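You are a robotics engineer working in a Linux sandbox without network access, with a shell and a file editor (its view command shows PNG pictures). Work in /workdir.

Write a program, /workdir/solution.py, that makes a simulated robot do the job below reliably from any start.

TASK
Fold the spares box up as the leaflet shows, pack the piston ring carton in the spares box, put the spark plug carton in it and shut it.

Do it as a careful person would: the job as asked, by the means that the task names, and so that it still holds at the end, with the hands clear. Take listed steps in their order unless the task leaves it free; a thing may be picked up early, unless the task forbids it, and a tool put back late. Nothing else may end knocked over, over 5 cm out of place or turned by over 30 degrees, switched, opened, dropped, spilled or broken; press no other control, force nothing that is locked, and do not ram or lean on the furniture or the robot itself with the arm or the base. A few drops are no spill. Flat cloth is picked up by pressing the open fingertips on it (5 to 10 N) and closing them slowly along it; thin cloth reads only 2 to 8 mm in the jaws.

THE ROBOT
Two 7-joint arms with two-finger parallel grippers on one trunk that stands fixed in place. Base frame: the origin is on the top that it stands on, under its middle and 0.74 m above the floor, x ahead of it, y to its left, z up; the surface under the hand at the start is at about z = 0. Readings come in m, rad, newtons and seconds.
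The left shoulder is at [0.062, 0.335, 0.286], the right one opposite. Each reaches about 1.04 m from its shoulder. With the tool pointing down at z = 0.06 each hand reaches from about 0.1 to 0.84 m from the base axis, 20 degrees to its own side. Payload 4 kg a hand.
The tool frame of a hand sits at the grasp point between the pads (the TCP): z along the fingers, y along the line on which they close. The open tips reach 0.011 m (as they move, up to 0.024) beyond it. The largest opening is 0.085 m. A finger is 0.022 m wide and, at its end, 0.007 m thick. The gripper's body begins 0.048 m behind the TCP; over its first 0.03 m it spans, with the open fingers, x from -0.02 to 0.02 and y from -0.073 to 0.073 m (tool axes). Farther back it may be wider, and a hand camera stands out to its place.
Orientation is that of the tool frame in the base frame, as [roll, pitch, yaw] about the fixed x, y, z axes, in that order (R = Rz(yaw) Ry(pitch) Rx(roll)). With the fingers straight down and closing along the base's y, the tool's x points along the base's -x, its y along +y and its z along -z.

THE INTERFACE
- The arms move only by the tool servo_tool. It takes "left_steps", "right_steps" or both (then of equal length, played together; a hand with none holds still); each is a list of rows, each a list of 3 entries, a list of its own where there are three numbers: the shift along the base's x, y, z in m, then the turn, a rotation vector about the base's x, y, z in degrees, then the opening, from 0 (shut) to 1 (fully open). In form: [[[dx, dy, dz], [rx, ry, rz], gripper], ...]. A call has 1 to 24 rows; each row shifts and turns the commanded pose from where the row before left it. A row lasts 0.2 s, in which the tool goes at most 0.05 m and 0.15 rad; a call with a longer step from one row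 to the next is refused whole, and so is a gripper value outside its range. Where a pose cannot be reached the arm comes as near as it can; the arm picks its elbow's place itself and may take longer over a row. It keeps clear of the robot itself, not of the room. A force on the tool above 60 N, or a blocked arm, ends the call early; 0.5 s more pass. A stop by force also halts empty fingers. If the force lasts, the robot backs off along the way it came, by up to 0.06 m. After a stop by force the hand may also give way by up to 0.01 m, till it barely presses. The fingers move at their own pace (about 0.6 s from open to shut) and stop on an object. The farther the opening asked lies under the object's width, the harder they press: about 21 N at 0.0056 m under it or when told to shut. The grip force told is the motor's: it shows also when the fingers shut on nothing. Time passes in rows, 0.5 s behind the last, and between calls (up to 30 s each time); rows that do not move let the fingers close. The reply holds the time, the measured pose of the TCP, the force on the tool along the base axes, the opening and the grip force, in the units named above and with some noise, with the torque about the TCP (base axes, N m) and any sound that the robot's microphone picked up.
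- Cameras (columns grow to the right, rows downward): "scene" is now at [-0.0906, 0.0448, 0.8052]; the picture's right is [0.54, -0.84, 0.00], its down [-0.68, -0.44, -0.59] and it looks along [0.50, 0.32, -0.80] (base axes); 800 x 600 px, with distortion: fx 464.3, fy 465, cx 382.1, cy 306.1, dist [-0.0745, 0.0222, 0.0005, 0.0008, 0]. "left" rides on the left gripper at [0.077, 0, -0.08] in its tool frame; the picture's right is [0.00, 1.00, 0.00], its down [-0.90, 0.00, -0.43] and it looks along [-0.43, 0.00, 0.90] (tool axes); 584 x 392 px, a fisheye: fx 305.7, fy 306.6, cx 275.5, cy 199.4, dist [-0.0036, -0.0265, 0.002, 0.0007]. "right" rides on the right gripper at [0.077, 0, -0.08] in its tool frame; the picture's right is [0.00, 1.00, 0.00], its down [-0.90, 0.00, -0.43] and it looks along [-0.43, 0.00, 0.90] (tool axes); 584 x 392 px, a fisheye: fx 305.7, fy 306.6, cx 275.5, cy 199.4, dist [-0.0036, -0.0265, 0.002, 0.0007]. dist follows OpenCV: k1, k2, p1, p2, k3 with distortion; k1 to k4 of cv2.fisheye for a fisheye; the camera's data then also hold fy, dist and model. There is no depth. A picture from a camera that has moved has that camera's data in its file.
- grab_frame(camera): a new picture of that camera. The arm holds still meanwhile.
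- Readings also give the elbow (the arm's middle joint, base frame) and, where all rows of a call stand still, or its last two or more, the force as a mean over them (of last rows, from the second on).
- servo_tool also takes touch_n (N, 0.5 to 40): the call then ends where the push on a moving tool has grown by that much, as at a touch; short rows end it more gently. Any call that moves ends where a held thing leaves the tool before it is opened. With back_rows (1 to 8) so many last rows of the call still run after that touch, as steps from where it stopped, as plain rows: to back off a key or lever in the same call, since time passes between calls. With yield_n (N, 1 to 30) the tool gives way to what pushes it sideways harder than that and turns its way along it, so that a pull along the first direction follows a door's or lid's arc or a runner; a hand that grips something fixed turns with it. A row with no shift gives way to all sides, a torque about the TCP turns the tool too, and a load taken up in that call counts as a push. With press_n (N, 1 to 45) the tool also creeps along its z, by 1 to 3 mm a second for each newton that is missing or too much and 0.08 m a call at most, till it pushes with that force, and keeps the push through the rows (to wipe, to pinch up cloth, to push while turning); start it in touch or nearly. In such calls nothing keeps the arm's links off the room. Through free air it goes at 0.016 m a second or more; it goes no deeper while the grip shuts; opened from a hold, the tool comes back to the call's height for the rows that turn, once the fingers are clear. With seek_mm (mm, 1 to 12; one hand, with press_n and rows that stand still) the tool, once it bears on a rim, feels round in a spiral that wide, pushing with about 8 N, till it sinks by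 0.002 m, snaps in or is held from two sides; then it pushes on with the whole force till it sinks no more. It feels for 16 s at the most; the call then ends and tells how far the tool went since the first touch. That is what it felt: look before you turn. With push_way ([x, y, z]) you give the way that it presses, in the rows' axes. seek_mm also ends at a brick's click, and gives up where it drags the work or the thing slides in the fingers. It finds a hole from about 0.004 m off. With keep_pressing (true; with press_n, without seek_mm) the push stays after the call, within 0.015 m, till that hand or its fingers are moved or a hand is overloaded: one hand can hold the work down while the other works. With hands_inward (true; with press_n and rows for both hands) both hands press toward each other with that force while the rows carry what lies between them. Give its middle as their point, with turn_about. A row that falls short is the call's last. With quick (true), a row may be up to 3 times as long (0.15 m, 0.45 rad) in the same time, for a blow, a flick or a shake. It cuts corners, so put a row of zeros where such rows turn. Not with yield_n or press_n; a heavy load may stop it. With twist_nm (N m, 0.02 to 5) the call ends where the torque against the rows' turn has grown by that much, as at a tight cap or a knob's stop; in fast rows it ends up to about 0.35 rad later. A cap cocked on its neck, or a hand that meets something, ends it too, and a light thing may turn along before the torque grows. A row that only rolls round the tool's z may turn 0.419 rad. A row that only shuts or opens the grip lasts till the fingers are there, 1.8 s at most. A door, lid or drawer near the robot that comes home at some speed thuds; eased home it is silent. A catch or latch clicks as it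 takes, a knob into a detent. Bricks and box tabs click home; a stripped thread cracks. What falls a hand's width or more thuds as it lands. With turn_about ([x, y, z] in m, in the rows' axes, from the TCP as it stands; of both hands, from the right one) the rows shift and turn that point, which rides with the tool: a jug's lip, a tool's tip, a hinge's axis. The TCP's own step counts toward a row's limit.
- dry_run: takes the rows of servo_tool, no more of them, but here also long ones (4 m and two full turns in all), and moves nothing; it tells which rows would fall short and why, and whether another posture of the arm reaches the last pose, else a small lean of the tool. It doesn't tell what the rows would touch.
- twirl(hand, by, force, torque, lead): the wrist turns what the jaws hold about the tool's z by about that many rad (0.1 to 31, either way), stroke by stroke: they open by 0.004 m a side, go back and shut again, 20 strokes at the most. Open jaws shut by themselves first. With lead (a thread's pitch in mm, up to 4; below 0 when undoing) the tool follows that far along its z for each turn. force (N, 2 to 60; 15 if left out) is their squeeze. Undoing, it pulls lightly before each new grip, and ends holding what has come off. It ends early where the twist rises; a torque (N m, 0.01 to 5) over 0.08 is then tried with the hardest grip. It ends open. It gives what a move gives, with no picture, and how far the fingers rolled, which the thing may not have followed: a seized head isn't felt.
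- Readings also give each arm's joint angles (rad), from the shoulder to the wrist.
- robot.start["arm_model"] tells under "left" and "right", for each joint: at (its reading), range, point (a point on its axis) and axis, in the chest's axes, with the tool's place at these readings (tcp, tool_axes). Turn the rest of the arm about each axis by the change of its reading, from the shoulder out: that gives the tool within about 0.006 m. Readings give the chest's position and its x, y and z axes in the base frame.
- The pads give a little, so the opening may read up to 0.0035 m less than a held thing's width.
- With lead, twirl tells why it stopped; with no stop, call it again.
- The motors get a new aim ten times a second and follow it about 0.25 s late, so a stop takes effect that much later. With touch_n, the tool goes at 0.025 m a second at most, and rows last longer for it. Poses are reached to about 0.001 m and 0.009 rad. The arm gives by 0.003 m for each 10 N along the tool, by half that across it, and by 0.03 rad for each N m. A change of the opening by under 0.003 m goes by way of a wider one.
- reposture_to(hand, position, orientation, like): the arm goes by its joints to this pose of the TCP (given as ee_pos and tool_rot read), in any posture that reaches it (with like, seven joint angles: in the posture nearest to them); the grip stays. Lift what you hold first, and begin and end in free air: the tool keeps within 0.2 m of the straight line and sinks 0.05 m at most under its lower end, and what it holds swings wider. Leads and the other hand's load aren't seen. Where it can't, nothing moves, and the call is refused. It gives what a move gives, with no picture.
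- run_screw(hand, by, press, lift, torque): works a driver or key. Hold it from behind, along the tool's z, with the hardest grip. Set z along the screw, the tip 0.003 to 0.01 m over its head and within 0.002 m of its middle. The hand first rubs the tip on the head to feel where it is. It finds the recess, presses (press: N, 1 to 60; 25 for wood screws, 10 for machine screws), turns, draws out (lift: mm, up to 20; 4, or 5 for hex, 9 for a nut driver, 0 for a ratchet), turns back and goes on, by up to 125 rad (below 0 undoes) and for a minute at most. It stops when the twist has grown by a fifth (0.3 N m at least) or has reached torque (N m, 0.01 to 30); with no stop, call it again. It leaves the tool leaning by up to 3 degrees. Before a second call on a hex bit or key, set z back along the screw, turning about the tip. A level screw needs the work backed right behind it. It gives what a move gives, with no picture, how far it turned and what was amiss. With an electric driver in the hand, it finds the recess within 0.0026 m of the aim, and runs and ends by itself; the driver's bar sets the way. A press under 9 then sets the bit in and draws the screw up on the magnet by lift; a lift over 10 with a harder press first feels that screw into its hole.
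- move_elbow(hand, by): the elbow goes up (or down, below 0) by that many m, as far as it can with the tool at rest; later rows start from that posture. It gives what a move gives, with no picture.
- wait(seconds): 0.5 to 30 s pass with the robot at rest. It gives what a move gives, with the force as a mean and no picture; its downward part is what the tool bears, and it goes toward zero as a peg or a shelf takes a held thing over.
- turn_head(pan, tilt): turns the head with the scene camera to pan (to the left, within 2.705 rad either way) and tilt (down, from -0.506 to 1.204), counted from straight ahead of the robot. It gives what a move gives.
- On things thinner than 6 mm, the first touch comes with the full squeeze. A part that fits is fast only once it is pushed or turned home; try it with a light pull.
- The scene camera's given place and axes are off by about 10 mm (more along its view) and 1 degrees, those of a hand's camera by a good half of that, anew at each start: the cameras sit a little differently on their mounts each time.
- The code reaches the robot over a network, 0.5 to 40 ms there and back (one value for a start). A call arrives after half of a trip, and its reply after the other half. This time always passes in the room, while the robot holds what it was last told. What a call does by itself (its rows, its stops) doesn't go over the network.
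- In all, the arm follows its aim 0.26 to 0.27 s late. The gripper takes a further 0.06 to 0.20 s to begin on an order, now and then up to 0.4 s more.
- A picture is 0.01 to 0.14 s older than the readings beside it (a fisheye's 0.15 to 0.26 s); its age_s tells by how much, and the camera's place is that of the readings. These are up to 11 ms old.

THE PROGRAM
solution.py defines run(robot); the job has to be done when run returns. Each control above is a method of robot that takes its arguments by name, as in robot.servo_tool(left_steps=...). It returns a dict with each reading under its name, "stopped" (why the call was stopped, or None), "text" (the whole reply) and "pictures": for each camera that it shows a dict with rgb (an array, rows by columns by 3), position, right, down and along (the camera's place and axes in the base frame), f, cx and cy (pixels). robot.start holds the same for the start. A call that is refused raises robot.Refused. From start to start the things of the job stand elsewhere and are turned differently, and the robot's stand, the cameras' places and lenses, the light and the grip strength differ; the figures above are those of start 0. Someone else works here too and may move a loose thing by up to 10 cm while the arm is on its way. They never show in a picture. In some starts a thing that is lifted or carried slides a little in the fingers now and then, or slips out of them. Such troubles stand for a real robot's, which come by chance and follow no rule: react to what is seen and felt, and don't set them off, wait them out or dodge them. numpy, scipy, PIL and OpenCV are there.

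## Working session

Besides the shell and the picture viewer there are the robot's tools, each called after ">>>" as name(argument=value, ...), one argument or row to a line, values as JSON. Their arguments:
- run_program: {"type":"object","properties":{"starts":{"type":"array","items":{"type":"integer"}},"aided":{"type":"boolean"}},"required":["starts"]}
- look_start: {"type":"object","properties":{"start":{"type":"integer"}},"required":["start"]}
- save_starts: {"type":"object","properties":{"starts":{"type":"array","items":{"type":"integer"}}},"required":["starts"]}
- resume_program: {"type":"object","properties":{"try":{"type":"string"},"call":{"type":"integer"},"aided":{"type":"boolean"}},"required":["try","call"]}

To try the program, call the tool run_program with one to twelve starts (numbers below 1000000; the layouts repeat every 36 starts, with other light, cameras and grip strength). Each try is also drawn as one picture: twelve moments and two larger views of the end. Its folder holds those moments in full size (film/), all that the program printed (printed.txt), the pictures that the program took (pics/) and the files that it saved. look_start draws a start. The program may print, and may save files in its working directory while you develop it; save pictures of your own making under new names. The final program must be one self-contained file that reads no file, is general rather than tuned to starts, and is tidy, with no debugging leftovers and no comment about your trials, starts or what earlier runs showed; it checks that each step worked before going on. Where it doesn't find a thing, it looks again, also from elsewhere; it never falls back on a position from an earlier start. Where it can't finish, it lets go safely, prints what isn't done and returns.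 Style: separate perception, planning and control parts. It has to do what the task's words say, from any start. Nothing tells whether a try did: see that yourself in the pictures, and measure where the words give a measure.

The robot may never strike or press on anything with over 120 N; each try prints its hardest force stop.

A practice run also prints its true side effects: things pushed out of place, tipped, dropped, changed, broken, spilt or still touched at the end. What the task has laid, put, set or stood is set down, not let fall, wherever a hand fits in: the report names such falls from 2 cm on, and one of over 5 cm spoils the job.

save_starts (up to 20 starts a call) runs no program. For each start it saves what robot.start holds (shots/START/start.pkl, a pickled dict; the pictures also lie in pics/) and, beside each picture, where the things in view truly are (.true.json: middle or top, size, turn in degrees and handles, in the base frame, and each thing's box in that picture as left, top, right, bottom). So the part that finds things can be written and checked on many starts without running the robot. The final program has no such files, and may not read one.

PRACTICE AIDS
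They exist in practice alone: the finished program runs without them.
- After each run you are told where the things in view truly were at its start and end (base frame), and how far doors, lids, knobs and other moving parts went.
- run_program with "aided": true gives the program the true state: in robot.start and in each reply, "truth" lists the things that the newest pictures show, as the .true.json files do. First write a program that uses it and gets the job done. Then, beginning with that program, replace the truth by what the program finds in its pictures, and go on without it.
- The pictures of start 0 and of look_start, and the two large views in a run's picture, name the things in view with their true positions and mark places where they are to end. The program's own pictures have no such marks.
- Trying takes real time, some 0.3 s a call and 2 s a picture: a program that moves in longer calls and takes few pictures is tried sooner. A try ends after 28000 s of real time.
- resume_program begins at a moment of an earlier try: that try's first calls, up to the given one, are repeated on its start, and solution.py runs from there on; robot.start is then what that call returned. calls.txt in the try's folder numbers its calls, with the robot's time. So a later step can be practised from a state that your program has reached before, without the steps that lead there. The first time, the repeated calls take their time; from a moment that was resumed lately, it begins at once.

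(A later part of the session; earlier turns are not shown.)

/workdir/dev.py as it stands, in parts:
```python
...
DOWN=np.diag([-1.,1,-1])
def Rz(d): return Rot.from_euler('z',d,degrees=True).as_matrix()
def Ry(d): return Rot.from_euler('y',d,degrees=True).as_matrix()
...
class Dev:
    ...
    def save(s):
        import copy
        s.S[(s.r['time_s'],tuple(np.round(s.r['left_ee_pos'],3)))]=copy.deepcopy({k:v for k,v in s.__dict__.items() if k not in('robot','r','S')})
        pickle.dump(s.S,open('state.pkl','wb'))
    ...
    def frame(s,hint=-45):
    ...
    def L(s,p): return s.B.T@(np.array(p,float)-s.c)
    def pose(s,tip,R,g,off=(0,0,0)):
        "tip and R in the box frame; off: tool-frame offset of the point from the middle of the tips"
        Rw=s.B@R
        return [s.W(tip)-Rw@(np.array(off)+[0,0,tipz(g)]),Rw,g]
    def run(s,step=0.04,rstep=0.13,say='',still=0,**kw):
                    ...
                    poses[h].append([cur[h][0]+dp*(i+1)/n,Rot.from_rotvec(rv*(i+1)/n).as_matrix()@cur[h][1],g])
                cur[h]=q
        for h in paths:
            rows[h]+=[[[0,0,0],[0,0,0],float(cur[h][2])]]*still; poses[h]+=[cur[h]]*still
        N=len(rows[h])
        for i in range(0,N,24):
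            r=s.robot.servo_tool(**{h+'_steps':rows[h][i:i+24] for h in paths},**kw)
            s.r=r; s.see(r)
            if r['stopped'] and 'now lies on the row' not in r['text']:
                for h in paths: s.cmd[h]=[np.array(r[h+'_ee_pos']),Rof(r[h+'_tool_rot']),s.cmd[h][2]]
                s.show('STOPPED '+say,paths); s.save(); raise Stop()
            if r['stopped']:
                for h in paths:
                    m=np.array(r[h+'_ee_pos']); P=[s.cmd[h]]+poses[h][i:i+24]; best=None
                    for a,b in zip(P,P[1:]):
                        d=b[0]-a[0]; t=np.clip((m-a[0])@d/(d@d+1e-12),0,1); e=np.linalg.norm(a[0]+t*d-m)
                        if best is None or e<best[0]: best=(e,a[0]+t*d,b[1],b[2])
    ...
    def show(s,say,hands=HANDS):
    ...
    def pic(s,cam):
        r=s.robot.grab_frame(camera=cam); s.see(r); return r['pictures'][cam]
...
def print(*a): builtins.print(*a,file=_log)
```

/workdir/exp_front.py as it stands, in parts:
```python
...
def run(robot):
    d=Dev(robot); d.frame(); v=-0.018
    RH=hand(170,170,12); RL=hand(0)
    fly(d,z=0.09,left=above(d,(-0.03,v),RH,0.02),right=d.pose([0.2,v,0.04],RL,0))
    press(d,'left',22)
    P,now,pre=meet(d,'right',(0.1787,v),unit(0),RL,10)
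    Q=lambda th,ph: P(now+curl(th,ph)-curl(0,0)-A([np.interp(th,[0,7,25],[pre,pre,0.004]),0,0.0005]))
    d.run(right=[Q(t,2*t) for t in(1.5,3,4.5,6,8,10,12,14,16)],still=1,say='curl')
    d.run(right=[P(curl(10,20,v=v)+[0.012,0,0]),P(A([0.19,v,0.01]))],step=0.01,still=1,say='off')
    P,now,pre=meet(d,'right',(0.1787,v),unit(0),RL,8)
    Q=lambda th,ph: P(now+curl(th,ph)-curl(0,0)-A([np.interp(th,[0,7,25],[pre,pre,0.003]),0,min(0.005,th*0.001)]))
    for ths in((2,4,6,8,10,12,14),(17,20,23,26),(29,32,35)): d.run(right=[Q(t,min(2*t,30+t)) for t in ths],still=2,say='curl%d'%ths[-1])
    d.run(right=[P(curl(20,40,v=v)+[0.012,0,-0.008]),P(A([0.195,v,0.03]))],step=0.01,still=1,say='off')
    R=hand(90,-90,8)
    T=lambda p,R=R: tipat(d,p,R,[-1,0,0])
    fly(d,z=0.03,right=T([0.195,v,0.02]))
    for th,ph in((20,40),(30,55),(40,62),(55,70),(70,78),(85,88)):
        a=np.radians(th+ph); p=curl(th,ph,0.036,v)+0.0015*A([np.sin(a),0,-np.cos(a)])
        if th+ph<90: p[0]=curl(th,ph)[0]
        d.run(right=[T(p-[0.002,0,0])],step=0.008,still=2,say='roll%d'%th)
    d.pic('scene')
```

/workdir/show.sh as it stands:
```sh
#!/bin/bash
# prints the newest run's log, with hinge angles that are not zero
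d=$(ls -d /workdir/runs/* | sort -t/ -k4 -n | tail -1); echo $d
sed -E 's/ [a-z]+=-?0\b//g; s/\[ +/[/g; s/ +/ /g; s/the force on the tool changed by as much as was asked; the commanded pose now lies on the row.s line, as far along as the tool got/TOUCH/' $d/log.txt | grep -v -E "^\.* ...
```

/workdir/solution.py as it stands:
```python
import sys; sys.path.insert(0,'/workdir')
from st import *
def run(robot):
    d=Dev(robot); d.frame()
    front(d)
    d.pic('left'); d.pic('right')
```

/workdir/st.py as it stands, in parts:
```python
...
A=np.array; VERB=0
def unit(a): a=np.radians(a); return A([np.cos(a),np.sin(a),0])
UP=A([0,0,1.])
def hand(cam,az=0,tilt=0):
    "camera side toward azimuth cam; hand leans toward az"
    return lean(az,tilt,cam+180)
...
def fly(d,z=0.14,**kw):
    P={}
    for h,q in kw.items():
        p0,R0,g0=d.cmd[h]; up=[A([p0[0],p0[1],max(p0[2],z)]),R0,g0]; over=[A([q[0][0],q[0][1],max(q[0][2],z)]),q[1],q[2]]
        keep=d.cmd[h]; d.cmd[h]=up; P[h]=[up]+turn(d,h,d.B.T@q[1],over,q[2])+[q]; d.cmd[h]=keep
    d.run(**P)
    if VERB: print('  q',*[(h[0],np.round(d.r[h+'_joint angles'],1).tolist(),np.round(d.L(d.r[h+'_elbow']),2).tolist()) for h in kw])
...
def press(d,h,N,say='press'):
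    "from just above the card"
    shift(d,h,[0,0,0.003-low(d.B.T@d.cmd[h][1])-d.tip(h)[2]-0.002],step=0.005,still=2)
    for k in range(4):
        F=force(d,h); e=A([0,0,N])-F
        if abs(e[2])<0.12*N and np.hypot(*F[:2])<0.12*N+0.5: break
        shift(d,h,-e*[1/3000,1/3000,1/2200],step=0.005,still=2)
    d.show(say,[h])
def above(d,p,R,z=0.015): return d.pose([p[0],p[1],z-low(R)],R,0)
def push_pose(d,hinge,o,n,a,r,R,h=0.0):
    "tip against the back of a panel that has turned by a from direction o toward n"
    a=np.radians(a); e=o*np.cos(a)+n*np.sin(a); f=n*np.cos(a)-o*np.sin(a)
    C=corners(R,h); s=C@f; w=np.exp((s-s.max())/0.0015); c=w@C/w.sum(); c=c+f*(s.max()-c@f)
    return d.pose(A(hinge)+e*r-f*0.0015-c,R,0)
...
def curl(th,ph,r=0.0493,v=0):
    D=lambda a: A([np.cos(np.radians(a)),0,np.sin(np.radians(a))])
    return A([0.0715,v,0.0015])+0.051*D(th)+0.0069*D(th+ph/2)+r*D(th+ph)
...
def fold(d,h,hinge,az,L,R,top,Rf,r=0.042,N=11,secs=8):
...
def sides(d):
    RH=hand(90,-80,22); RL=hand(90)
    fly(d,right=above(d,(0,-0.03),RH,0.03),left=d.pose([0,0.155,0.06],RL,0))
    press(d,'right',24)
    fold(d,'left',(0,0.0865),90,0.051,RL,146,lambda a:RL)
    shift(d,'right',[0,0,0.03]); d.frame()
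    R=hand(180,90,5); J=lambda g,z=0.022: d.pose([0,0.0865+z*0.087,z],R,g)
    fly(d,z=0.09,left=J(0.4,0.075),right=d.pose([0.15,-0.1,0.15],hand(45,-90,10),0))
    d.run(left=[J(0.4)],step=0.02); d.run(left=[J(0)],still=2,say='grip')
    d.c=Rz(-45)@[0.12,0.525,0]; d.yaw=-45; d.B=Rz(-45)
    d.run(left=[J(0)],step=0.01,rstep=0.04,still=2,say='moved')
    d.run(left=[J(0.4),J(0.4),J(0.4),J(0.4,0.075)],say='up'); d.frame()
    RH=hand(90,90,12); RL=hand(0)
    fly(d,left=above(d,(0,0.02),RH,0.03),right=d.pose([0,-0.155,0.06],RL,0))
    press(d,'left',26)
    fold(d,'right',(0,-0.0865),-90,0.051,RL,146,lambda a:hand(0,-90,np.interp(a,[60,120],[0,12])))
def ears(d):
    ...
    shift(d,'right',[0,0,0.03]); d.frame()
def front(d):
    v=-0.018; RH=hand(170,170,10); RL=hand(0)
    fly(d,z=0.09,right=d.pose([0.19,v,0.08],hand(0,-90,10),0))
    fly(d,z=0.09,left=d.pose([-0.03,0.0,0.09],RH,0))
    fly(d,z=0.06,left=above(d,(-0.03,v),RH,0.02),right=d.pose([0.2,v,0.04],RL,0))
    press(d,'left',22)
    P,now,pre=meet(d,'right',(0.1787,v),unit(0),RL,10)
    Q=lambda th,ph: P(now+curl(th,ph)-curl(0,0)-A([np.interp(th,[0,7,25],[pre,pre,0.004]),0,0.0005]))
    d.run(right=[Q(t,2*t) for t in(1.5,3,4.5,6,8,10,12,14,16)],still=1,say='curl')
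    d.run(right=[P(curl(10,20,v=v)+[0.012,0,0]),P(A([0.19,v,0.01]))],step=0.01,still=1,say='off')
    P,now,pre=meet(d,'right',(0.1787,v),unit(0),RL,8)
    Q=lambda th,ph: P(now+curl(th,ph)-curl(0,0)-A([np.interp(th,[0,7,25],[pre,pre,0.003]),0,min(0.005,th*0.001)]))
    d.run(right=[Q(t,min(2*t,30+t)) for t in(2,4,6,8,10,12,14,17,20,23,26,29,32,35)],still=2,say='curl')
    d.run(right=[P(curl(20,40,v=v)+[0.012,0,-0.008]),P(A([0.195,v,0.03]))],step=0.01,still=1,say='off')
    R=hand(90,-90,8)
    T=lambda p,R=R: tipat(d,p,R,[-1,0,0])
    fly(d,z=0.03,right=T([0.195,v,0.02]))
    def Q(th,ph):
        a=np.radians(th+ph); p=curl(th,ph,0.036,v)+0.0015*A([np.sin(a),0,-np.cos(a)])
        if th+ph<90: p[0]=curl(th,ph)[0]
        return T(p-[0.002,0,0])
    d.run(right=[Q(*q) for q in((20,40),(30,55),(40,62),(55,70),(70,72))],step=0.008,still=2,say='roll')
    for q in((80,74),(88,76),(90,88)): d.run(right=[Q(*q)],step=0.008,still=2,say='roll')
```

```bash
cd /workdir; ./show.sh | cut -c1-200 | sed -E 's/ e\[[^]]*\]//; s/ t=[0-9.]+//' | tail -32
```

```text
/workdir/runs/023_start14
resumed from /workdir/runs/022_start14/state.pkl
STOPPED r:tip[94.7 -20.1 75.6] F[0.7 -5.8 4.9] w0 box[0. 0. 2.] y0 t0 | lbe=89 lfe=88 ls=81 rbe=88 rfe=89 rs=84 stops so far: 1 stopped in row 9 (left hand): the arm was blocked (h
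```

```bash
cd /workdir; python3 - <<'E'
s=open('st.py').read()
s=s.replace("""    fly(d,z=0.09,right=d.pose([0.19,v,0.08],hand(0,-90,10),0))
""","""    d.run(left=[d.pose([0.02,0.15,0.09],hand(180,90,10),0)])
    fly(d,z=0.07,right=d.pose([0.19,v,0.08],hand(0,-90,10),0))
""")
open('st.py','w').write(s)
E
```

```text
(no output)
```

>>> resume_program(
  try="022_start14",
  call=80,
  aided=true,
)

```text
start 14: the program ran to its end; ended at 221 s after 28 calls; force stops 0; side effects: spares box is still touched; spares box inner is still touched; picture: runs/024_start14/film.png
truly, at the start (base frame, m): spares box middle [0.421, 0.282, 0.002], turned 48.0 degrees; piston ring carton middle [0.58, 0.014, 0.009], turned 60.0 degrees; spares box inside top [0.42, 0.283, 0.003], turned 48.0 degrees; spark plug carton middle [0.673, 0.068, 0.011], turned 50.0 degrees; spares box right back ear middle [0.424, 0.43, 0.002], turned to 0.0 degrees (shut 90.0, open 0.0); spares box right side middle [0.496, 0.365, 0.002], turned to -0.0 degrees (shut 90.0, open 0.0); spares box back wall middle [0.349, 0.347, 0.002], turned to -0.0 degrees (shut 90.0, open 0.0); spares box right lid wing middle [0.346, 0.486, 0.002], turned to 0.0 degrees (shut 90.0, open 0.0); spares box right front ear middle [0.569, 0.3, 0.002], turned to -0.0 degrees (shut 90.0, open 0.0); bottle cap middle [0.587, -0.615, 0.194], turned 135.0 degrees; spares box lid middle [0.28, 0.408, 0.002], turned to 0.0 degrees (shut 90.0, open 0.0); spares box front wall middle [0.494, 0.217, 0.002], turned to -0.0 degrees (shut 90.0, open 0.0); spares box wall top middle [0.515, 0.197, 0.002], turned to -0.0 degrees (shut 90.0, open 0.0); spares box left back ear middle [0.274, 0.263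, 0.002], turned to 0.0 degrees (shut 90.0, open 0.0); spares box left side middle [0.346, 0.198, 0.002], turned to -0.0 degrees (shut 90.0, open 0.0); spares box inner wall middle [0.536, 0.178, 0.002], turned to -0.0 degrees (shut 90.0, open 0.0)
truly, at the end (base frame, m): spares box middle [0.458, 0.29, 0.001], turned 44.0 degrees; piston ring carton middle [0.58, 0.014, 0.009], turned 60.0 degrees; spares box inside top [0.457, 0.291, 0.003], turned 44.0 degrees; spark plug carton middle [0.673, 0.068, 0.011], turned 50.0 degrees; spares box inner wall middle [0.499, 0.249, 0.064], turned to 9.3 degrees (shut 90.0, open 0.0); spares box left back ear middle [0.365, 0.296, 0.031], turned to 88.6 degrees (shut 90.0, open 0.0); spares box wall top middle [0.517, 0.23, 0.052], turned to 74.9 degrees (shut 90.0, open 0.0); spares box back wall middle [0.39, 0.36, 0.001], turned to 0.2 degrees (shut 90.0, open 0.0); spares box front wall middle [0.514, 0.234, 0.026], turned to 72.5 degrees (shut 90.0, open 0.0); spares box left front ear middle [0.463, 0.198, 0.031], turned to 87.4 degrees (shut 90.0, open 0.0); spares box left side middle [0.393, 0.227, 0.027], turned to 80.9 degrees (shut 90.0, open 0.0); spares box right back ear middle [0.453, 0.382, 0.03], turned to 88.4 degrees (shut 90.0, open 0.0); spares box right front ear middle [0.549, 0.283, 0.03], turned to 88.9 degrees (shut 90.0, open 0.0); spares box right side middle [0.522, 0.353, 0.027], turned to 83.6 degrees (shut 90.0, open 0.0); spares box lid middle [0.325, 0.425, 0.002], turned to -0.2 degrees (shut 90.0, open 0.0); spares box left lid wing middle [0.251, 0.357, 0.002], turned to 0.0 degrees (shut 90.0, open 0.0)
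truly, parts that move: spares box right back ear turns from 90 (shut) to 0 (open) degrees: 0 at the start, 0 to 88.4 on the way, 88.4 at the end; spares box right side turns from 90 (shut) to 0 (open) degrees: -0 at the start, -0 to 83.7 on the way, 83.6 at the end; spares box back wall turns from 90 (shut) to 0 (open) degrees: -0 at the start, -0 to 0.2 on the way, 0.2 at the end; spares box right lid wing turns from 90 (shut) to 0 (open) degrees: 0 at the start, 0 to 0 on the way, 0 at the end; spares box right front ear turns from 90 (shut) to 0 (open) degrees: -0 at the start, -0 to 88.9 on the way, 88.9 at the end; spares box lid turns from 90 (shut) to 0 (open) degrees: 0 at the start, -0.2 to 0 on the way, -0.2 at the end; spares box front wall turns from 90 (shut) to 0 (open) degrees: -0 at the start, -0 to 72.5 on the way, 72.5 at the end; spares box wall top turns from 90 (shut) to 0 (open) degrees: -0 at the start, -0 to 75 on the way, 74.9 at the end
```

```bash
cd /workdir; cat > log.sh <<'E'
#!/bin/bash
cd /workdir; ./show.sh | sed -E 's/ e\[[^]]*\]//g; s/ t=[0-9.]+//' | cut -c1-${2:-220} | tail -${1:-40}
E
chmod +x log.sh; ./log.sh
```

```text
/workdir/runs/024_start14
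resumed from /workdir/runs/022_start14/state.pkl
press l:tip[-30.1 -17.9 4.2] F[-2. -1.2 22. ] w0 box[0. 0. 1.] y0 t0 | lbe=89 lfe=87 ls=81 rbe=88 rfe=89 rs=84 
met r:tip[189.3 -18.9 -0. ] F[9. -0.7 3.6] w0 box[0. 0. 1.] y0 t0 | lbe=89 lfe=87 ls=81 rbe=88 rfe=89 rs=84 
curl r:tip[169.3 -20. 53.6] F[5.4 -1.2 3. ] w0 box[-1. -0. 1.] y0 t0 | fw=13 iw=14 lbe=89 lfe=87 ls=81 rbe=88 rfe=89 rs=84 wt=22 
off r:tip[202.3 -18.8 9.8] F[0.2 0.5 0.7] w0 box[-1. -0. 1.] y0 t0 | iw=-1 lbe=89 lfe=87 ls=81 rbe=88 rfe=89 rs=84 wt=5 
met r:tip[188.4 -19. 0.2] F[7.3 -0. 3.5] w0 box[-1. -0. 1.] y0 t0 | iw=-1 lbe=89 lfe=87 ls=81 rbe=88 rfe=89 rs=84 wt=5 
curl r:tip[115.9 -19.3 78.5] F[2.4 -0.3 1.9] w0 box[-1. -0. 1.] y-1 t0 | fw=32 iw=14 lbe=89 lfe=87 ls=81 rbe=88 rfe=89 rs=84 wt=58 
off r:tip[207.8 -19.5 29.8] F[-0.3 -0.7 0.3] w0 box[-1. -0. 1.] y-1 t0 | fw=12 iw=1 lbe=89 lfe=87 ls=81 rbe=88 rfe=89 rs=84 wt=27 
roll r:tip[67.7 -19.4 80.2] F[1.5 0.1 2. ] w0 box[-1. -0. 1.] y-1 t0 | fw=57 iw=10 lbe=89 lfe=87 ls=81 rbe=88 rfe=89 rs=84 wt=71 
roll r:tip[53.6 -19.6 75.6] F[1.3 1.1 1.6] w0 box[-1. -0. 1.] y-1 t0 | fw=66 iw=10 lbe=89 lfe=87 ls=81 rbe=88 rfe=89 rs=84 wt=75 
roll r:tip[47.8 -18. 74.3] F[6.8 -3.1 7.5] w0 box[-1. -0. 1.] y-1 t0 | fw=70 iw=9 lbe=89 lfe=87 ls=81 rbe=88 rfe=89 rs=84 wt=75 
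roll r:tip[44.8 -15.8 73.4] F[10.3 -5.1 15.8] w0 box[-1. -0. 1.] y-1 t0 | fw=72 iw=9 lbe=89 lfe=87 ls=81 rbe=88 rfe=89 rs=84 wt=75 
```

```bash
cd /workdir; ls runs/024_start14/pics runs/024_start14/film; cat mont.py; python3 -c "
from PIL import Image
import glob
f=sorted(glob.glob('runs/024_start14/pics/*.png'))[-2:]
ims=[Image.open(x).resize((876,588)) for x in f]
o=Image.new('RGB',(1752,588)); [o.paste(i,(876*k,0)) for k,i in enumerate(ims)]; o.save('v/a.png')"
```

```text
runs/024_start14/film:
00_170s.png
01_170s.png
02_179s.png
03_179s.png
04_188s.png
05_188s.png
06_200s.png
07_200s.png
08_212s.png
09_212s.png
10_221s.png
11_221s.png

runs/024_start14/pics:
135_left.json
135_left.png
136_right.json
136_right.png
import sys
from PIL import Image, ImageDraw
def mont(files,out,cols=3,w=None,labels=None):
    ims=[Image.open(f).convert('RGB') if isinstance(f,str) else f for f in files]
    if w: ims=[i.resize((w,int(i.height*w/i.width)),Image.LANCZOS) for i in ims]
    W=max(i.width for i in ims);H=max(i.height for i in ims)
    rows=(len(ims)+cols-1)//cols
    M=Image.new('RGB',(W*cols,H*rows))
    for k,i in enumerate(ims):
        M.paste(i,(k%cols*W,k//cols*H))
        ImageDraw.Draw(M).text((k%cols*W+3,k//cols*H+3),labels[k] if labels else (files[k][-30:] if isinstance(files[k],str) else str(k)),fill=(255,255,0))
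    M.save(out)
if __name__=='__main__':
    mont(sys.argv[4:],sys.argv[1],int(sys.argv[2]),int(sys.argv[3]) or None)
```

View /workdir/v/a.png

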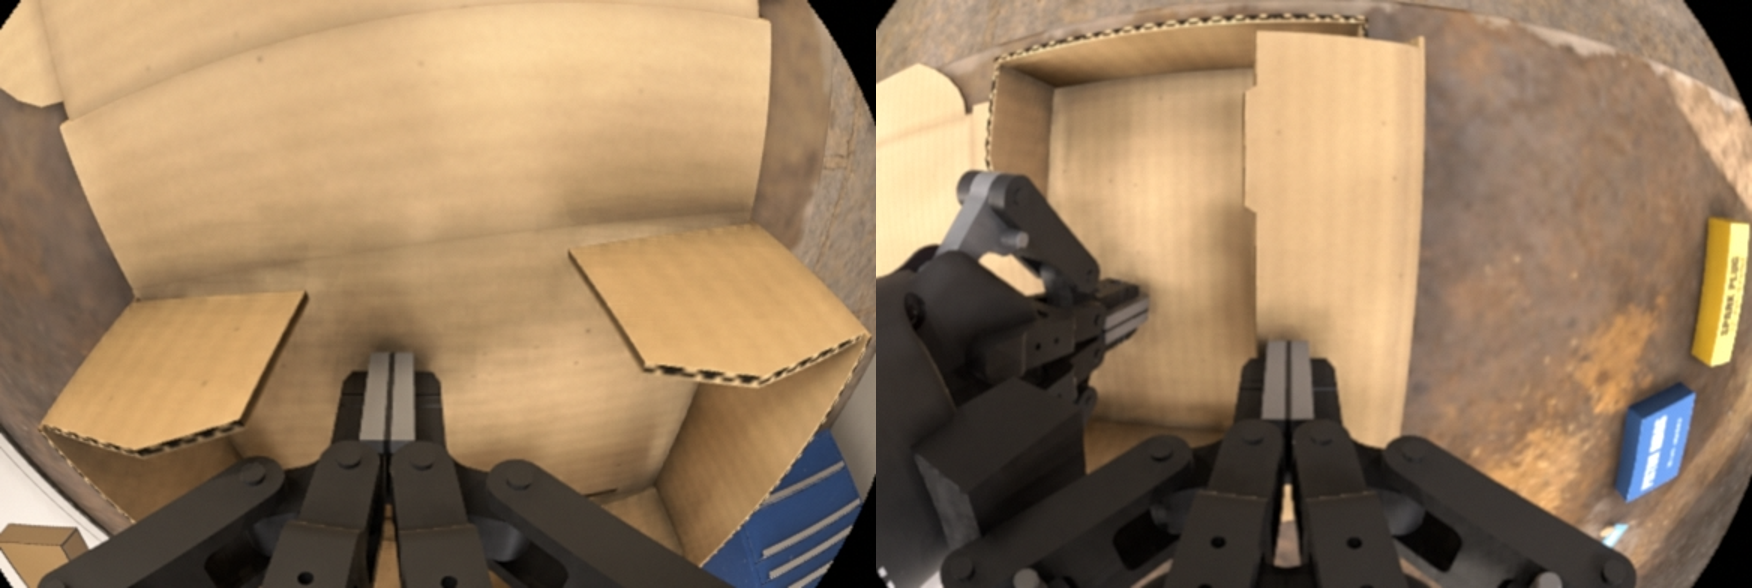

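```bash
cd /workdir; python3 - <<'E'
s=open('st.py').read()
s=s.replace("RH=hand(170,170,10); RL=hand(0)","RH=hand(170,170,12); RL=hand(0)").replace("left=above(d,(-0.03,v),RH,0.02)","left=above(d,(-0.04,v),RH,0.02)")
i=s.index("    R=hand(90,-90,8)")
s=s[:i]+'''def roll(d):
    v=-0.018
    def J(p,w,t,dy=0.0):
        "inner finger's tip (dy outward of its pad face) at p"
        return d.pose(p,Ry(t)@hand(90,-90,8),w/0.085,off=(0,-w/2-dy,0))
    fly(d,z=0.03,right=J([0.195,v,0.02],0,0,0.007))
    def Q(th,ph,w,t):
        a=np.radians(th+ph); p=curl(th,ph,0.036,v)+0.0015*A([np.sin(a),0,-np.cos(a)])
        if th+ph<90: p[0]=curl(th,ph)[0]
        return J(p-[0.002,0,0],w,t,0.007)
    d.run(right=[Q(*q) for q in((20,40,0,0),(30,55,0,0),(40,62,0.01,0),(55,70,0.03,5),(70,72,0.045,10))],step=0.008,still=2,say='roll')
    for q in((80,78,0.05,10),(88,88,0.048,10)): d.run(right=[Q(*q)],step=0.008,still=2,say='roll')
    for u,z,w,t in((0.036,0.045,0.04,8),(0.036,0.035,0.038,5),(0.036,0.025,0.038,3),(0.038,0.018,0.036,0),(0.044,0.018,0.030,0),(0.050,0.018,0.024,0),(0.056,0.018,0.018,0),(0.062,0.018,0.012,0),(0.068,0.018,0.0,0)):
        d.run(right=[J([u,v,z],w,t)],step=0.008,still=3,say='pinch'); print('   ',d.r['right_grip_force'])
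    d.run(right=[J([0.055,v,0.018],0.026,0)],still=3,say='open')
    d.run(right=[J([0.055,v,0.08],0.026,0)],still=1,say='open')
'''
open('st.py','w').write(s)
E
sed -i 's/    front(d)/    front(d); roll(d)/' solution.py
```

```text
(no output)
```

>>> resume_program(
  try="022_start14",
  call=80,
  aided=true,
)

```text
start 14: the program crashed; ended at 230 s after 33 calls; force stops 0; side effects: spares box is still touched; spares box front is still touched; spares box inner is still touched; picture: runs/025_start14/film.png
truly, at the start (base frame, m): spares box middle [0.421, 0.282, 0.002], turned 48.0 degrees; piston ring carton middle [0.58, 0.014, 0.009], turned 60.0 degrees; spares box inside top [0.42, 0.283, 0.003], turned 48.0 degrees; spark plug carton middle [0.673, 0.068, 0.011], turned 50.0 degrees; spares box right back ear middle [0.424, 0.43, 0.002], turned to 0.0 degrees (shut 90.0, open 0.0); spares box right side middle [0.496, 0.365, 0.002], turned to -0.0 degrees (shut 90.0, open 0.0); spares box back wall middle [0.349, 0.347, 0.002], turned to -0.0 degrees (shut 90.0, open 0.0); spares box right lid wing middle [0.346, 0.486, 0.002], turned to 0.0 degrees (shut 90.0, open 0.0); spares box right front ear middle [0.569, 0.3, 0.002], turned to -0.0 degrees (shut 90.0, open 0.0); bottle cap middle [0.587, -0.615, 0.194], turned 135.0 degrees; spares box lid middle [0.28, 0.408, 0.002], turned to 0.0 degrees (shut 90.0, open 0.0); spares box front wall middle [0.494, 0.217, 0.002], turned to -0.0 degrees (shut 90.0, open 0.0); spares box wall top middle [0.515, 0.197, 0.002], turned to -0.0 degrees (shut 90.0, open 0.0); spares box left back ear middle [0.274, 0.263, 0.002], turned to 0.0 degrees (shut 90.0, open 0.0); spares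 box left side middle [0.346, 0.198, 0.002], turned to -0.0 degrees (shut 90.0, open 0.0); spares box inner wall middle [0.536, 0.178, 0.002], turned to -0.0 degrees (shut 90.0, open 0.0)
truly, at the end (base frame, m): spares box middle [0.46, 0.287, 0.002], turned 45.0 degrees; piston ring carton middle [0.58, 0.014, 0.009], turned 60.0 degrees; spares box inside top [0.459, 0.289, 0.004], turned 45.0 degrees; spark plug carton middle [0.673, 0.068, 0.011], turned 50.0 degrees; spares box wall top middle [0.509, 0.239, 0.054], turned to 91.1 degrees (shut 90.0, open 0.0); spares box inner wall middle [0.501, 0.247, 0.03], turned to 70.7 degrees (shut 90.0, open 0.0); spares box front wall middle [0.511, 0.236, 0.029], turned to 88.8 degrees (shut 90.0, open 0.0); spares box left front ear middle [0.468, 0.199, 0.029], turned to 89.5 degrees (shut 90.0, open 0.0); spares box left back ear middle [0.369, 0.296, 0.027], turned to 86.2 degrees (shut 90.0, open 0.0); spares box back wall middle [0.392, 0.356, 0.002], turned to 0.6 degrees (shut 90.0, open 0.0); spares box right back ear middle [0.453, 0.378, 0.027], turned to 88.4 degrees (shut 90.0, open 0.0); spares box right front ear middle [0.549, 0.279, 0.029], turned to 89.5 degrees (shut 90.0, open 0.0); spares box left side middle [0.399, 0.227, 0.028], turned to 89.4 degrees (shut 90.0, open 0.0); spares box right side middle [0.522, 0.349, 0.028], turned to 89.8 degrees (shut 90.0, open 0.0); spares box lid middle [0.327, 0.422, 0.002], turned to -0.0 degrees (shut 90.0, open 0.0); spares box left lid wing middle [0.253, 0.353, 0.002], turned to 0.0 degrees (shut 90.0, open 0.0)
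truly, parts that move: spares box right back ear turns from 90 (shut) to 0 (open) degrees: 0 at the start, 0 to 88.4 on the way, 88.4 at the end; spares box right side turns from 90 (shut) to 0 (open) degrees: -0 at the start, -0 to 91.2 on the way, 89.8 at the end; spares box back wall turns from 90 (shut) to 0 (open) degrees: -0 at the start, -0 to 0.6 on the way, 0.6 at the end; spares box right lid wing turns from 90 (shut) to 0 (open) degrees: 0 at the start, 0 to 0 on the way, 0 at the end; spares box right front ear turns from 90 (shut) to 0 (open) degrees: -0 at the start, -0 to 107.4 on the way, 89.5 at the end; spares box lid turns from 90 (shut) to 0 (open) degrees: 0 at the start, -0.2 to 0 on the way, -0 at the end; spares box front wall turns from 90 (shut) to 0 (open) degrees: -0 at the start, -0 to 91.1 on the way, 88.8 at the end; spares box wall top turns from 90 (shut) to 0 (open) degrees: -0 at the start, -0 to 91.3 on the way, 91.1 at the end
Traceback (most recent call last):
  File "solution.py", line 5, in run
    front(d); roll(d)
              ~~~~^^^
  File "/workdir/st.py", line 141, in roll
    d.run(right=[J([u,v,z],w,t)],step=0.008,still=3,say='pinch'); print('   ',d.r['right_grip_force'])
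    ~~~~~^^^^^^^^^^^^^^^^^^^^^^^^^^^^^^^^^^^^^^^^^^^^^^^^^^^^^^^
  File "/workdir/dev.py", line 75, in run
    s.show('STOPPED '+say,paths); s.save(); raise Stop()
                                            ^^^^^^^^^^^^
dev.Stop
```

```bash
cd /workdir; ./log.sh | sed -E 's/ (lbe|rbe)=[0-9]+//g'
```

```text
/workdir/runs/025_start14
resumed from /workdir/runs/022_start14/state.pkl
press l:tip[-39.9 -18.2 4.5] F[-0.2 -1.6 22.4] w0 box[0. 0. 1.] y0 t0 | lfe=87 ls=81 rfe=89 rs=84 
met r:tip[189.3 -18.7 0.1] F[8.6 0.4 3.8] w0 box[0. 0. 1.] y0 t0 | lfe=87 ls=81 rfe=89 rs=84 
curl r:tip[169.7 -19.7 53.3] F[5.2 -0.5 2.1] w0 box[-1. -0. 1.] y0 t0 | fw=13 iw=14 lfe=87 ls=81 rfe=89 rs=84 wt=22 
off r:tip[202.3 -18.7 8.9] F[0.6 0.6 0.6] w0 box[-1. -0. 1.] y0 t0 | iw=-1 lfe=87 ls=81 rfe=89 rs=84 wt=5 
met r:tip[188.6 -18.6 -0. ] F[7.8 -0.2 3.5] w0 box[-1. -0. 1.] y0 t0 | iw=-1 lfe=87 ls=81 rfe=89 rs=84 wt=5 
curl r:tip[116.7 -18.8 78.3] F[2.5 0.9 1. ] w0 box[-1. -0. 1.] y-1 t0 | fw=32 iw=13 lfe=87 ls=81 rfe=89 rs=84 wt=58 
off r:tip[207.6 -19.1 29.6] F[-0. 0.3 0.2] w0 box[-1. -0. 1.] y-1 t0 | fw=12 iw=1 lfe=87 ls=81 rfe=89 rs=84 wt=27 
roll r:tip[89.9 -19. 75.2] F[1.2 0.5 1.4] w46 box[-1. -0. 1.] y-1 t0 | fw=52 iw=11 lfe=87 ls=81 rfe=89 rs=84 wt=76 
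roll r:tip[76.5 -19.3 67.9] F[1.5 0.7 1.3] w51 box[-1. -0. 1.] y-1 t0 | fw=62 iw=10 lfe=87 ls=81 rfe=89 rs=84 wt=82 
roll r:tip[61.9 -19. 59.3] F[-0. -1. 5.] w49 box[-1. -0. 1.] y-1 t0 | fw=74 iw=11 lfe=101 ls=83 rfe=95 rs=84 wt=84 
pinch r:tip[59.3 -18.9 56.2] F[2.9 -7.3 18.9] w42 box[-1. -0. 1.] y-1 t0 | fw=78 iw=10 lfe=105 ls=86 rfe=99 rs=87 wt=87 
 6.4
pinch r:tip[57.5 -17.7 50.1] F[2.7 -6.9 21. ] w44 box[-1. -0. 1.] y-1 t0 | fw=91 iw=11 lfe=112 ls=92 rfe=107 rs=91 wt=86 
 10.3
pinch r:tip[57.7 -17.6 49.6] F[4.5 -13.9 32.4] w45 box[-1. -0. 1.] y-1 t0 | fw=91 iw=14 lfe=112 ls=92 rfe=107 rs=91 wt=85 
 10.5
pinch r:tip[57.2 -17.3 49.9] F[4.2 -17.2 40.6] w43 box[-1. -0. 1.] y0 t0 | fw=91 iw=16 lfe=111 ls=92 rfe=107 rs=91 wt=84 
 13.3
pinch r:tip[57.6 -17.2 49.5] F[1.6 -16.2 39.5] w43 box[-1. -0. 1.] y0 t0 | fw=91 iw=19 lfe=110 ls=92 rfe=107 rs=91 wt=82 
 14.6
pinch r:tip[58. -16.8 48.9] F[-1. -13.7 37.4] w44 box[-1. -0. 1.] y0 t0 | fw=91 iw=23 lfe=109 ls=92 rfe=107 rs=91 wt=81 
 16.2
pinch r:tip[59.9 -16.5 46.6] F[-3.4 -11.6 34.2] w46 box[-1. 0. 1.] y0 t0 | fw=91 iw=41 lfe=107 ls=92 rfe=105 rs=91 wt=70 
 16.5
STOPPED pinch r:tip[65.7 -20.7 19.6] F[1.7 -2.5 1.2] w21 box[3. -1. 2.] y0 t1 | bw=1 fw=89 iw=70 lfe=90 ls=89 rfe=90 rs=90 wt=91 stopped in row 2 (right hand): the held thing left the tool; the commanded po
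```

```bash
cd /workdir
python3 - <<'E'
s=open('st.py').read()
s=s.replace("fold(d,'left',(0,0.0865),90,0.051,RL,146,lambda a:RL)","fold(d,'left',(0,0.0865),90,0.051,RL,160,lambda a:RL)")
s=s.replace("""    RH=hand(90,90,12); RL=hand(0)
    fly(d,left=above(d,(0,0.02),RH,0.03),right=d.pose([0,-0.155,0.06],RL,0))
    press(d,'left',26)
    fold(d,'right',(0,-0.0865),-90,0.051,RL,146,lambda a:hand(0,-90,np.interp(a,[60,120],[0,12])))""","""    RH=hand(90,90,12); RL=hand(90)
    fly(d,z=0.09,left=above(d,(0,0.04),RH,0.03))
    fly(d,z=0.09,right=d.pose([0,-0.155,0.06],RL,0))
    press(d,'left',30)
    fold(d,'right',(0,-0.0865),-90,0.051,RL,160,lambda a:hand(90,-90,np.interp(a,[50,120],[0,20])))""")
open('st.py','w').write(s)
s=open('dev.py').read()
s=s.replace("""            if r['stopped'] and 'now lies on the row' not in r['text']:""","""            if r['stopped'] and 'left the tool' in r['text']: print(r['text'][-400:])
            if r['stopped'] and 'now lies on the row' not in r['text']:""")
open('dev.py','w').write(s)
E
cat > solution.py <<'E'
import sys; sys.path.insert(0,'/workdir')
from st import *
def run(robot):
    d=Dev(robot); d.frame()
    fly(d,left=d.pose([-0.05,0.16,0.15],hand(90),0))
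    p,R,g=d.cmd['right']; fly(d,right=[p+[0,0,0.06],Rz(-90)@DOWN,0])
    fly(d,right=d.pose([0.35,-0.15,0.3],hand(90),0))
    fly(d,right=d.pose([0.25,-0.05,0.2],hand(90,-90,20),0))
    sides(d); ears(d); front(d); roll(d)
    d.pic('right')
E
grep -n "left the tool" runs/025_start14/log.txt | cut -c1-600
```

```text
26:STOPPED pinch t=229.8 r:tip[ 65.7 -20.7  19.6] e[0. 0. 0.] F[ 1.7 -2.5  1.2] w21 box[ 3. -1.  2.] y0 t1 | bw=1 fw=89 iw=70 lbe=86 lfe=90 llw=0 ls=89 ll=-0 rbe=88 rfe=90 rs=90 wt=91 stopped in row 2 (right hand): the held thing left the tool; the commanded pose is now the measured one
```

>>> run_program(
  starts=[14],
  aided=true,
)

```text
start 14: the program crashed; ended at 90 s after 39 calls; force stops 1, the hardest at 60 N; side effects: spares box is still touched; spares box left side is still touched; picture: runs/026_start14/film.png
truly, at the start (base frame, m): spares box middle [0.421, 0.282, 0.002], turned 48.0 degrees; piston ring carton middle [0.58, 0.014, 0.009], turned 60.0 degrees; spares box inside top [0.42, 0.283, 0.003], turned 48.0 degrees; spark plug carton middle [0.673, 0.068, 0.011], turned 50.0 degrees; spares box right back ear middle [0.424, 0.43, 0.002], turned to 0.0 degrees (shut 90.0, open 0.0); spares box right side middle [0.496, 0.365, 0.002], turned to -0.0 degrees (shut 90.0, open 0.0); spares box back wall middle [0.349, 0.347, 0.002], turned to -0.0 degrees (shut 90.0, open 0.0); spares box right lid wing middle [0.346, 0.486, 0.002], turned to 0.0 degrees (shut 90.0, open 0.0); spares box right front ear middle [0.569, 0.3, 0.002], turned to -0.0 degrees (shut 90.0, open 0.0); bottle cap middle [0.587, -0.615, 0.194], turned 135.0 degrees; spares box lid middle [0.28, 0.408, 0.002], turned to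 0.0 degrees (shut 90.0, open 0.0); spares box front wall middle [0.494, 0.217, 0.002], turned to -0.0 degrees (shut 90.0, open 0.0); spares box wall top middle [0.515, 0.197, 0.002], turned to -0.0 degrees (shut 90.0, open 0.0); spares box left back ear middle [0.274, 0.263, 0.002], turned to 0.0 degrees (shut 90.0, open 0.0); spares box left side middle [0.346, 0.198, 0.002], turned to -0.0 degrees (shut 90.0, open 0.0); spares box inner wall middle [0.536, 0.178, 0.002], turned to -0.0 degrees (shut 90.0, open 0.0)
truly, at the end (base frame, m): spares box middle [0.466, 0.296, 0.002], turned 45.0 degrees; piston ring carton middle [0.58, 0.014, 0.009], turned 60.0 degrees; spares box inside top [0.465, 0.297, 0.003], turned 45.0 degrees; spark plug carton middle [0.673, 0.068, 0.011], turned 50.0 degrees; spares box left side middle [0.417, 0.246, 0.021], turned to 131.6 degrees (shut 90.0, open 0.0); spares box right side middle [0.528, 0.359, 0.027], turned to 84.7 degrees (shut 90.0, open 0.0); spares box left back ear middle [0.348, 0.314, 0.021], turned to 0.2 degrees (shut 90.0, open 0.0); spares box left front ear middle [0.486, 0.178, 0.021], turned to 0.1 degrees (shut 90.0, open 0.0); spares box back wall middle [0.397, 0.364, 0.002], turned to 0.0 degrees (shut 90.0, open 0.0); spares box front wall middle [0.535, 0.227, 0.002], turned to 0.1 degrees (shut 90.0, open 0.0); spares box right back ear middle [0.47, 0.434, 0.026], turned to -26.3 degrees (shut 90.0, open 0.0); spares box right front ear middle [0.605, 0.302, 0.026], turned to -26.2 degrees (shut 90.0, open 0.0); spares box wall top middle [0.556, 0.207, 0.002], turned to -0.0 degrees (shut 90.0, open 0.0); spares box inner wall middle [0.576, 0.187, 0.002], turned to -0.0 degrees (shut 90.0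, open 0.0); spares box lid middle [0.331, 0.429, 0.002], turned to -0.0 degrees (shut 90.0, open 0.0); spares box left lid wing middle [0.258, 0.359, 0.002], turned to 0.0 degrees (shut 90.0, open 0.0)
truly, parts that move: spares box right back ear turns from 90 (shut) to 0 (open) degrees: 0 at the start, -52.3 to 0 on the way, -26.3 at the end; spares box right side turns from 90 (shut) to 0 (open) degrees: -0 at the start, -0 to 152.9 on the way, 84.7 at the end; spares box back wall turns from 90 (shut) to 0 (open) degrees: -0 at the start, -0 to 0.2 on the way, 0 at the end; spares box right lid wing turns from 90 (shut) to 0 (open) degrees: 0 at the start, 0 to 0 on the way, 0 at the end; spares box right front ear turns from 90 (shut) to 0 (open) degrees: -0 at the start, -52.3 to -0 on the way, -26.2 at the end; spares box lid turns from 90 (shut) to 0 (open) degrees: 0 at the start, -0.1 to 0 on the way, -0 at the end; spares box front wall turns from 90 (shut) to 0 (open) degrees: -0 at the start, -0 to 0.1 on the way, 0.1 at the end; spares box wall top turns from 90 (shut) to 0 (open) degrees: -0 at the start, -0 to -0 on the way, -0 at the end
Traceback (most recent call last):
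  File "solution.py", line 9, in run
    sides(d); ears(d); front(d); roll(d)
    ~~~~~^^^
  File "/workdir/st.py", line 103, in sides
    fold(d,'right',(0,-0.0865),-90,0.051,RL,160,lambda a:hand(90,-90,np.interp(a,[50,120],[0,20])))
    ~~~~^^^^^^^^^^^^^^^^^^^^^^^^^^^^^^^^^^^^^^^^^^^^^^^^^^^^^^^^^^^^^^^^^^^^^^^^^^^^^^^^^^^^^^^^^^^
  File "/workdir/st.py", line 72, in fold
    d.run(**{h:[S(a) for a in np.r_[np.linspace(12,90,8),np.linspace(90,top,7)[1:]]]},still=1,say='over')
    ~~~~~^^^^^^^^^^^^^^^^^^^^^^^^^^^^^^^^^^^^^^^^^^^^^^^^^^^^^^^^^^^^^^^^^^^^^^^^^^^^^^^^^^^^^^^^^^^^^^^^
  File "/workdir/dev.py", line 76, in run
    s.show('STOPPED '+say,paths); s.save(); raise Stop()
                                            ^^^^^^^^^^^^
dev.Stop
```

```bash
cd /workdir; ./log.sh 90 | sed -E 's/ (lbe|rbe)=[0-9]+//g' | grep -v -E "^(e25|e55|e130)"
```

```text
/workdir/runs/026_start14
press r:tip[-0.7 -28.2 6.6] F[0.5 -1.9 21.3] w0 box[-0. 0. 2.] y0 t0 | 
met l:tip[-1.2 149. 0.1] F[-0.7 12.2 0.5] w0 box[-0. 0. 2.] y0 t0 | 
arc l:tip[-1.7 137.9 32.2] F[-1.4 10.6 3.4] w0 box[-0. 0. 2.] y0 t0 | rs=39 
off l:tip[-1.8 158.1 3.7] F[0.6 0.3 0.4] w0 box[-0. 0. 2.] y0 t0 | rs=14 
over l:tip[-0.5 64.4 25.6] F[-2.9 6.2 17. ] w0 box[-0. 0. 1.] y0 t0 | rbe=-22 rfe=-22 rs=145 
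held l:tip[-0.5 61.6 20.9] F[-1.5 4.2 11. ] w0 box[-0. 0. 2.] y0 t0 | rbe=-52 rfe=-52 rs=153 
back l:tip[-0.8 121.1 36.1] F[-0.6 0.2 -0.1] w0 box[-0. 0. 2.] y0 t0 | rbe=-26 rfe=-26 rs=90 
grip l:tip[-1.4 89.3 21.1] F[0.1 0. -0.1] w3 box[0. 1. 2.] y0 t0 | rbe=-26 rfe=-26 rs=85 
moved l:tip[-1.1 89.4 21.2] F[0.4 0.2 0.1] w3 box[0. 1. 2.] y0 t0 | rbe=-26 rfe=-26 rs=85 
up l:tip[-1.6 93.9 74.1] F[-0.3 -0.1 0.1] w34 box[0. 1. 2.] y0 t0 | rbe=-26 rfe=-26 rs=85 
press l:tip[-0.9 40.7 4.6] F[-1.4 -1.8 28.6] w0 box[-0. 0. 2.] y0 t0 | rbe=-26 rfe=-26 rs=85 
met r:tip[-1.1 -148. 0.2] F[0.5 -11.1 7.6] w0 box[-0. 0. 2.] y0 t0 | rbe=-26 rfe=-26 rs=85 
arc r:tip[-1.8 -137.8 30.4] F[0.8 -13.7 5.4] w0 box[-0. 2. 1.] y0 t0 | ls=36 rbe=-26 rfe=-26 rs=85 
off r:tip[-2.2 -155. 4.3] F[0.5 -0.2 1.1] w0 box[-0. 2. 1.] y0 t0 | ls=12 rbe=-26 rfe=-26 rs=85 
STOPPED over r:tip[0.7 -59.5 27.8] F[1.1 -1.8 3.6] w0 box[-0. 13. 2.] y0 t0 | ls=132 rbe=-26 rfe=-26 rs=85 stops so far: 1, the hardest at 60 N stopped in row 15 (left hand): the force on the tool passed its limit at 60 
```

```bash
cd /workdir; grep STOPPED runs/026_start14/log.txt | cut -c1-900; ls runs/026_start14/film; python3 -c "
from PIL import Image
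im=Image.open('runs/026_start14/film.png'); print(im.size); im.crop((0,600,1280,1000)).resize((1920,600),Image.LANCZOS).save('v/a.png')"
```

```text
STOPPED over t=90.1 r:tip[  0.7 -59.5  27.8] e[0. 0. 0.] F[ 1.1 -1.8  3.6] w0 box[-0. 13.  2.] y0 t0 | bw=0 fw=0 iw=-0 lbe=0 lfe=0 llw=0 ls=132 ll=-0 rbe=-26 rfe=-26 rs=85 wt=-0 stops so far: 1, the hardest at 60 N stopped in row 15 (left hand): the force on the tool passed its limit at 60 N (the readings are from after the stop); the commanded pose is now the measured one
00_0s.png
01_10s.png
02_23s.png
03_29s.png
04_35s.png
05_40s.png
06_59s.png
07_64s.png
08_71s.png
09_77s.png
10_90s.png
11_90s.png
(1280, 1000)
```

View /workdir/v/a.png

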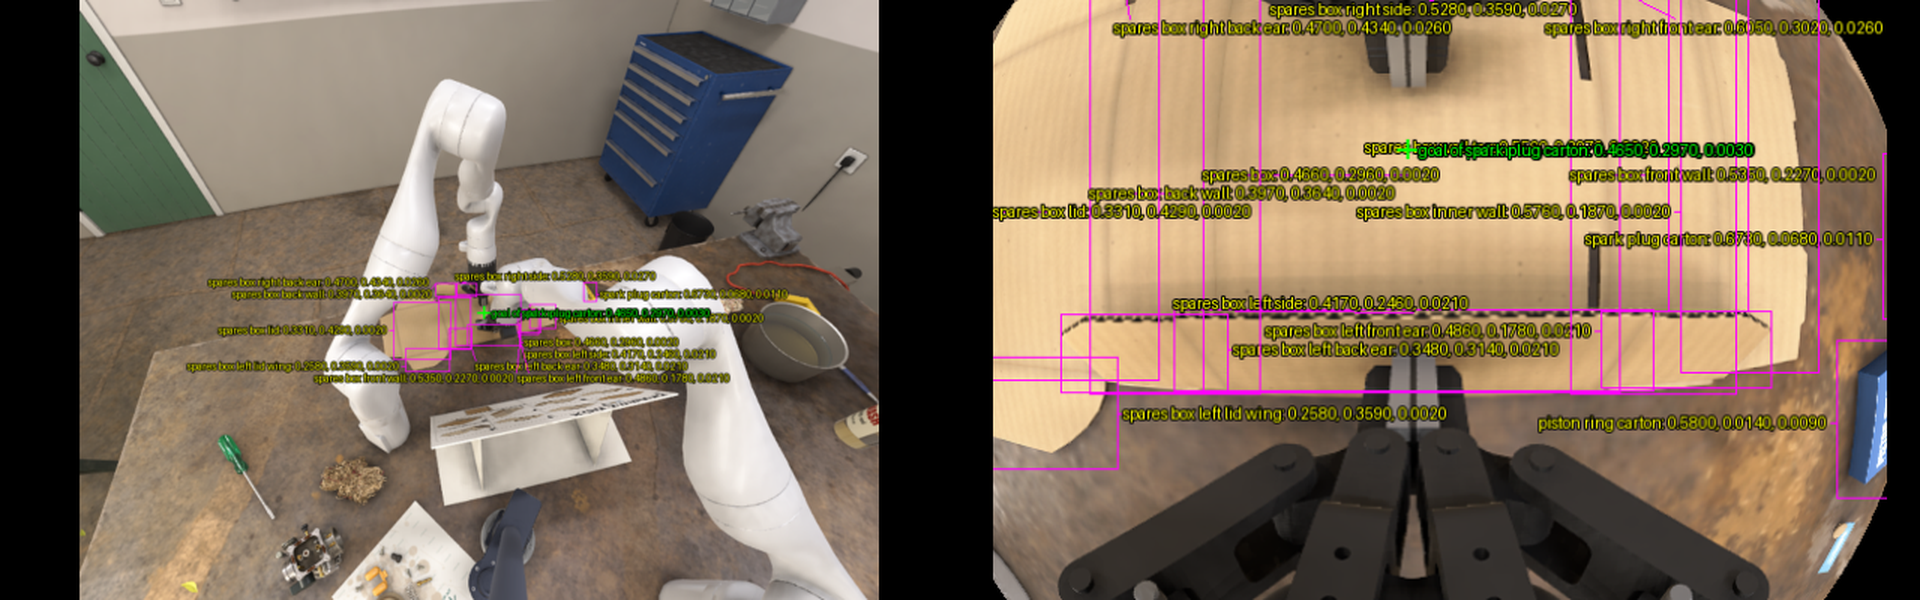

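```bash
cd /workdir; tail -5 runs/026_start14/calls.txt; cat > solution.py <<'E'
import sys; sys.path.insert(0,'/workdir')
from st import *
def run(robot):
    d=Dev(robot)
    o=unit(-90); H=A([0,-0.0865,0.0015]); Rf=lambda a:hand(90,-90,np.interp(a,[50,120],[0,20]))
    S=lambda a: push_pose(d,H,o,UP,a,0.042,Rf(a))
    for a in np.r_[np.linspace(12,90,8),np.linspace(90,160,7)[1:]]:
        d.run(right=[S(a)],still=1); d.show('a%d'%a)
        if a>100: d.pic('left')
        if np.linalg.norm(d.r['left_force'])>45: break
    print(d.r['left_joint angles'],d.r['right_joint angles'],d.L(d.r['left_elbow']),d.L(d.r['right_elbow']))
E
```

```text
35 81.5 s servo_tool
36 82.7 s servo_tool
37 85.4 s servo_tool
38 86.6 s servo_tool
39 90.1 s servo_tool
```

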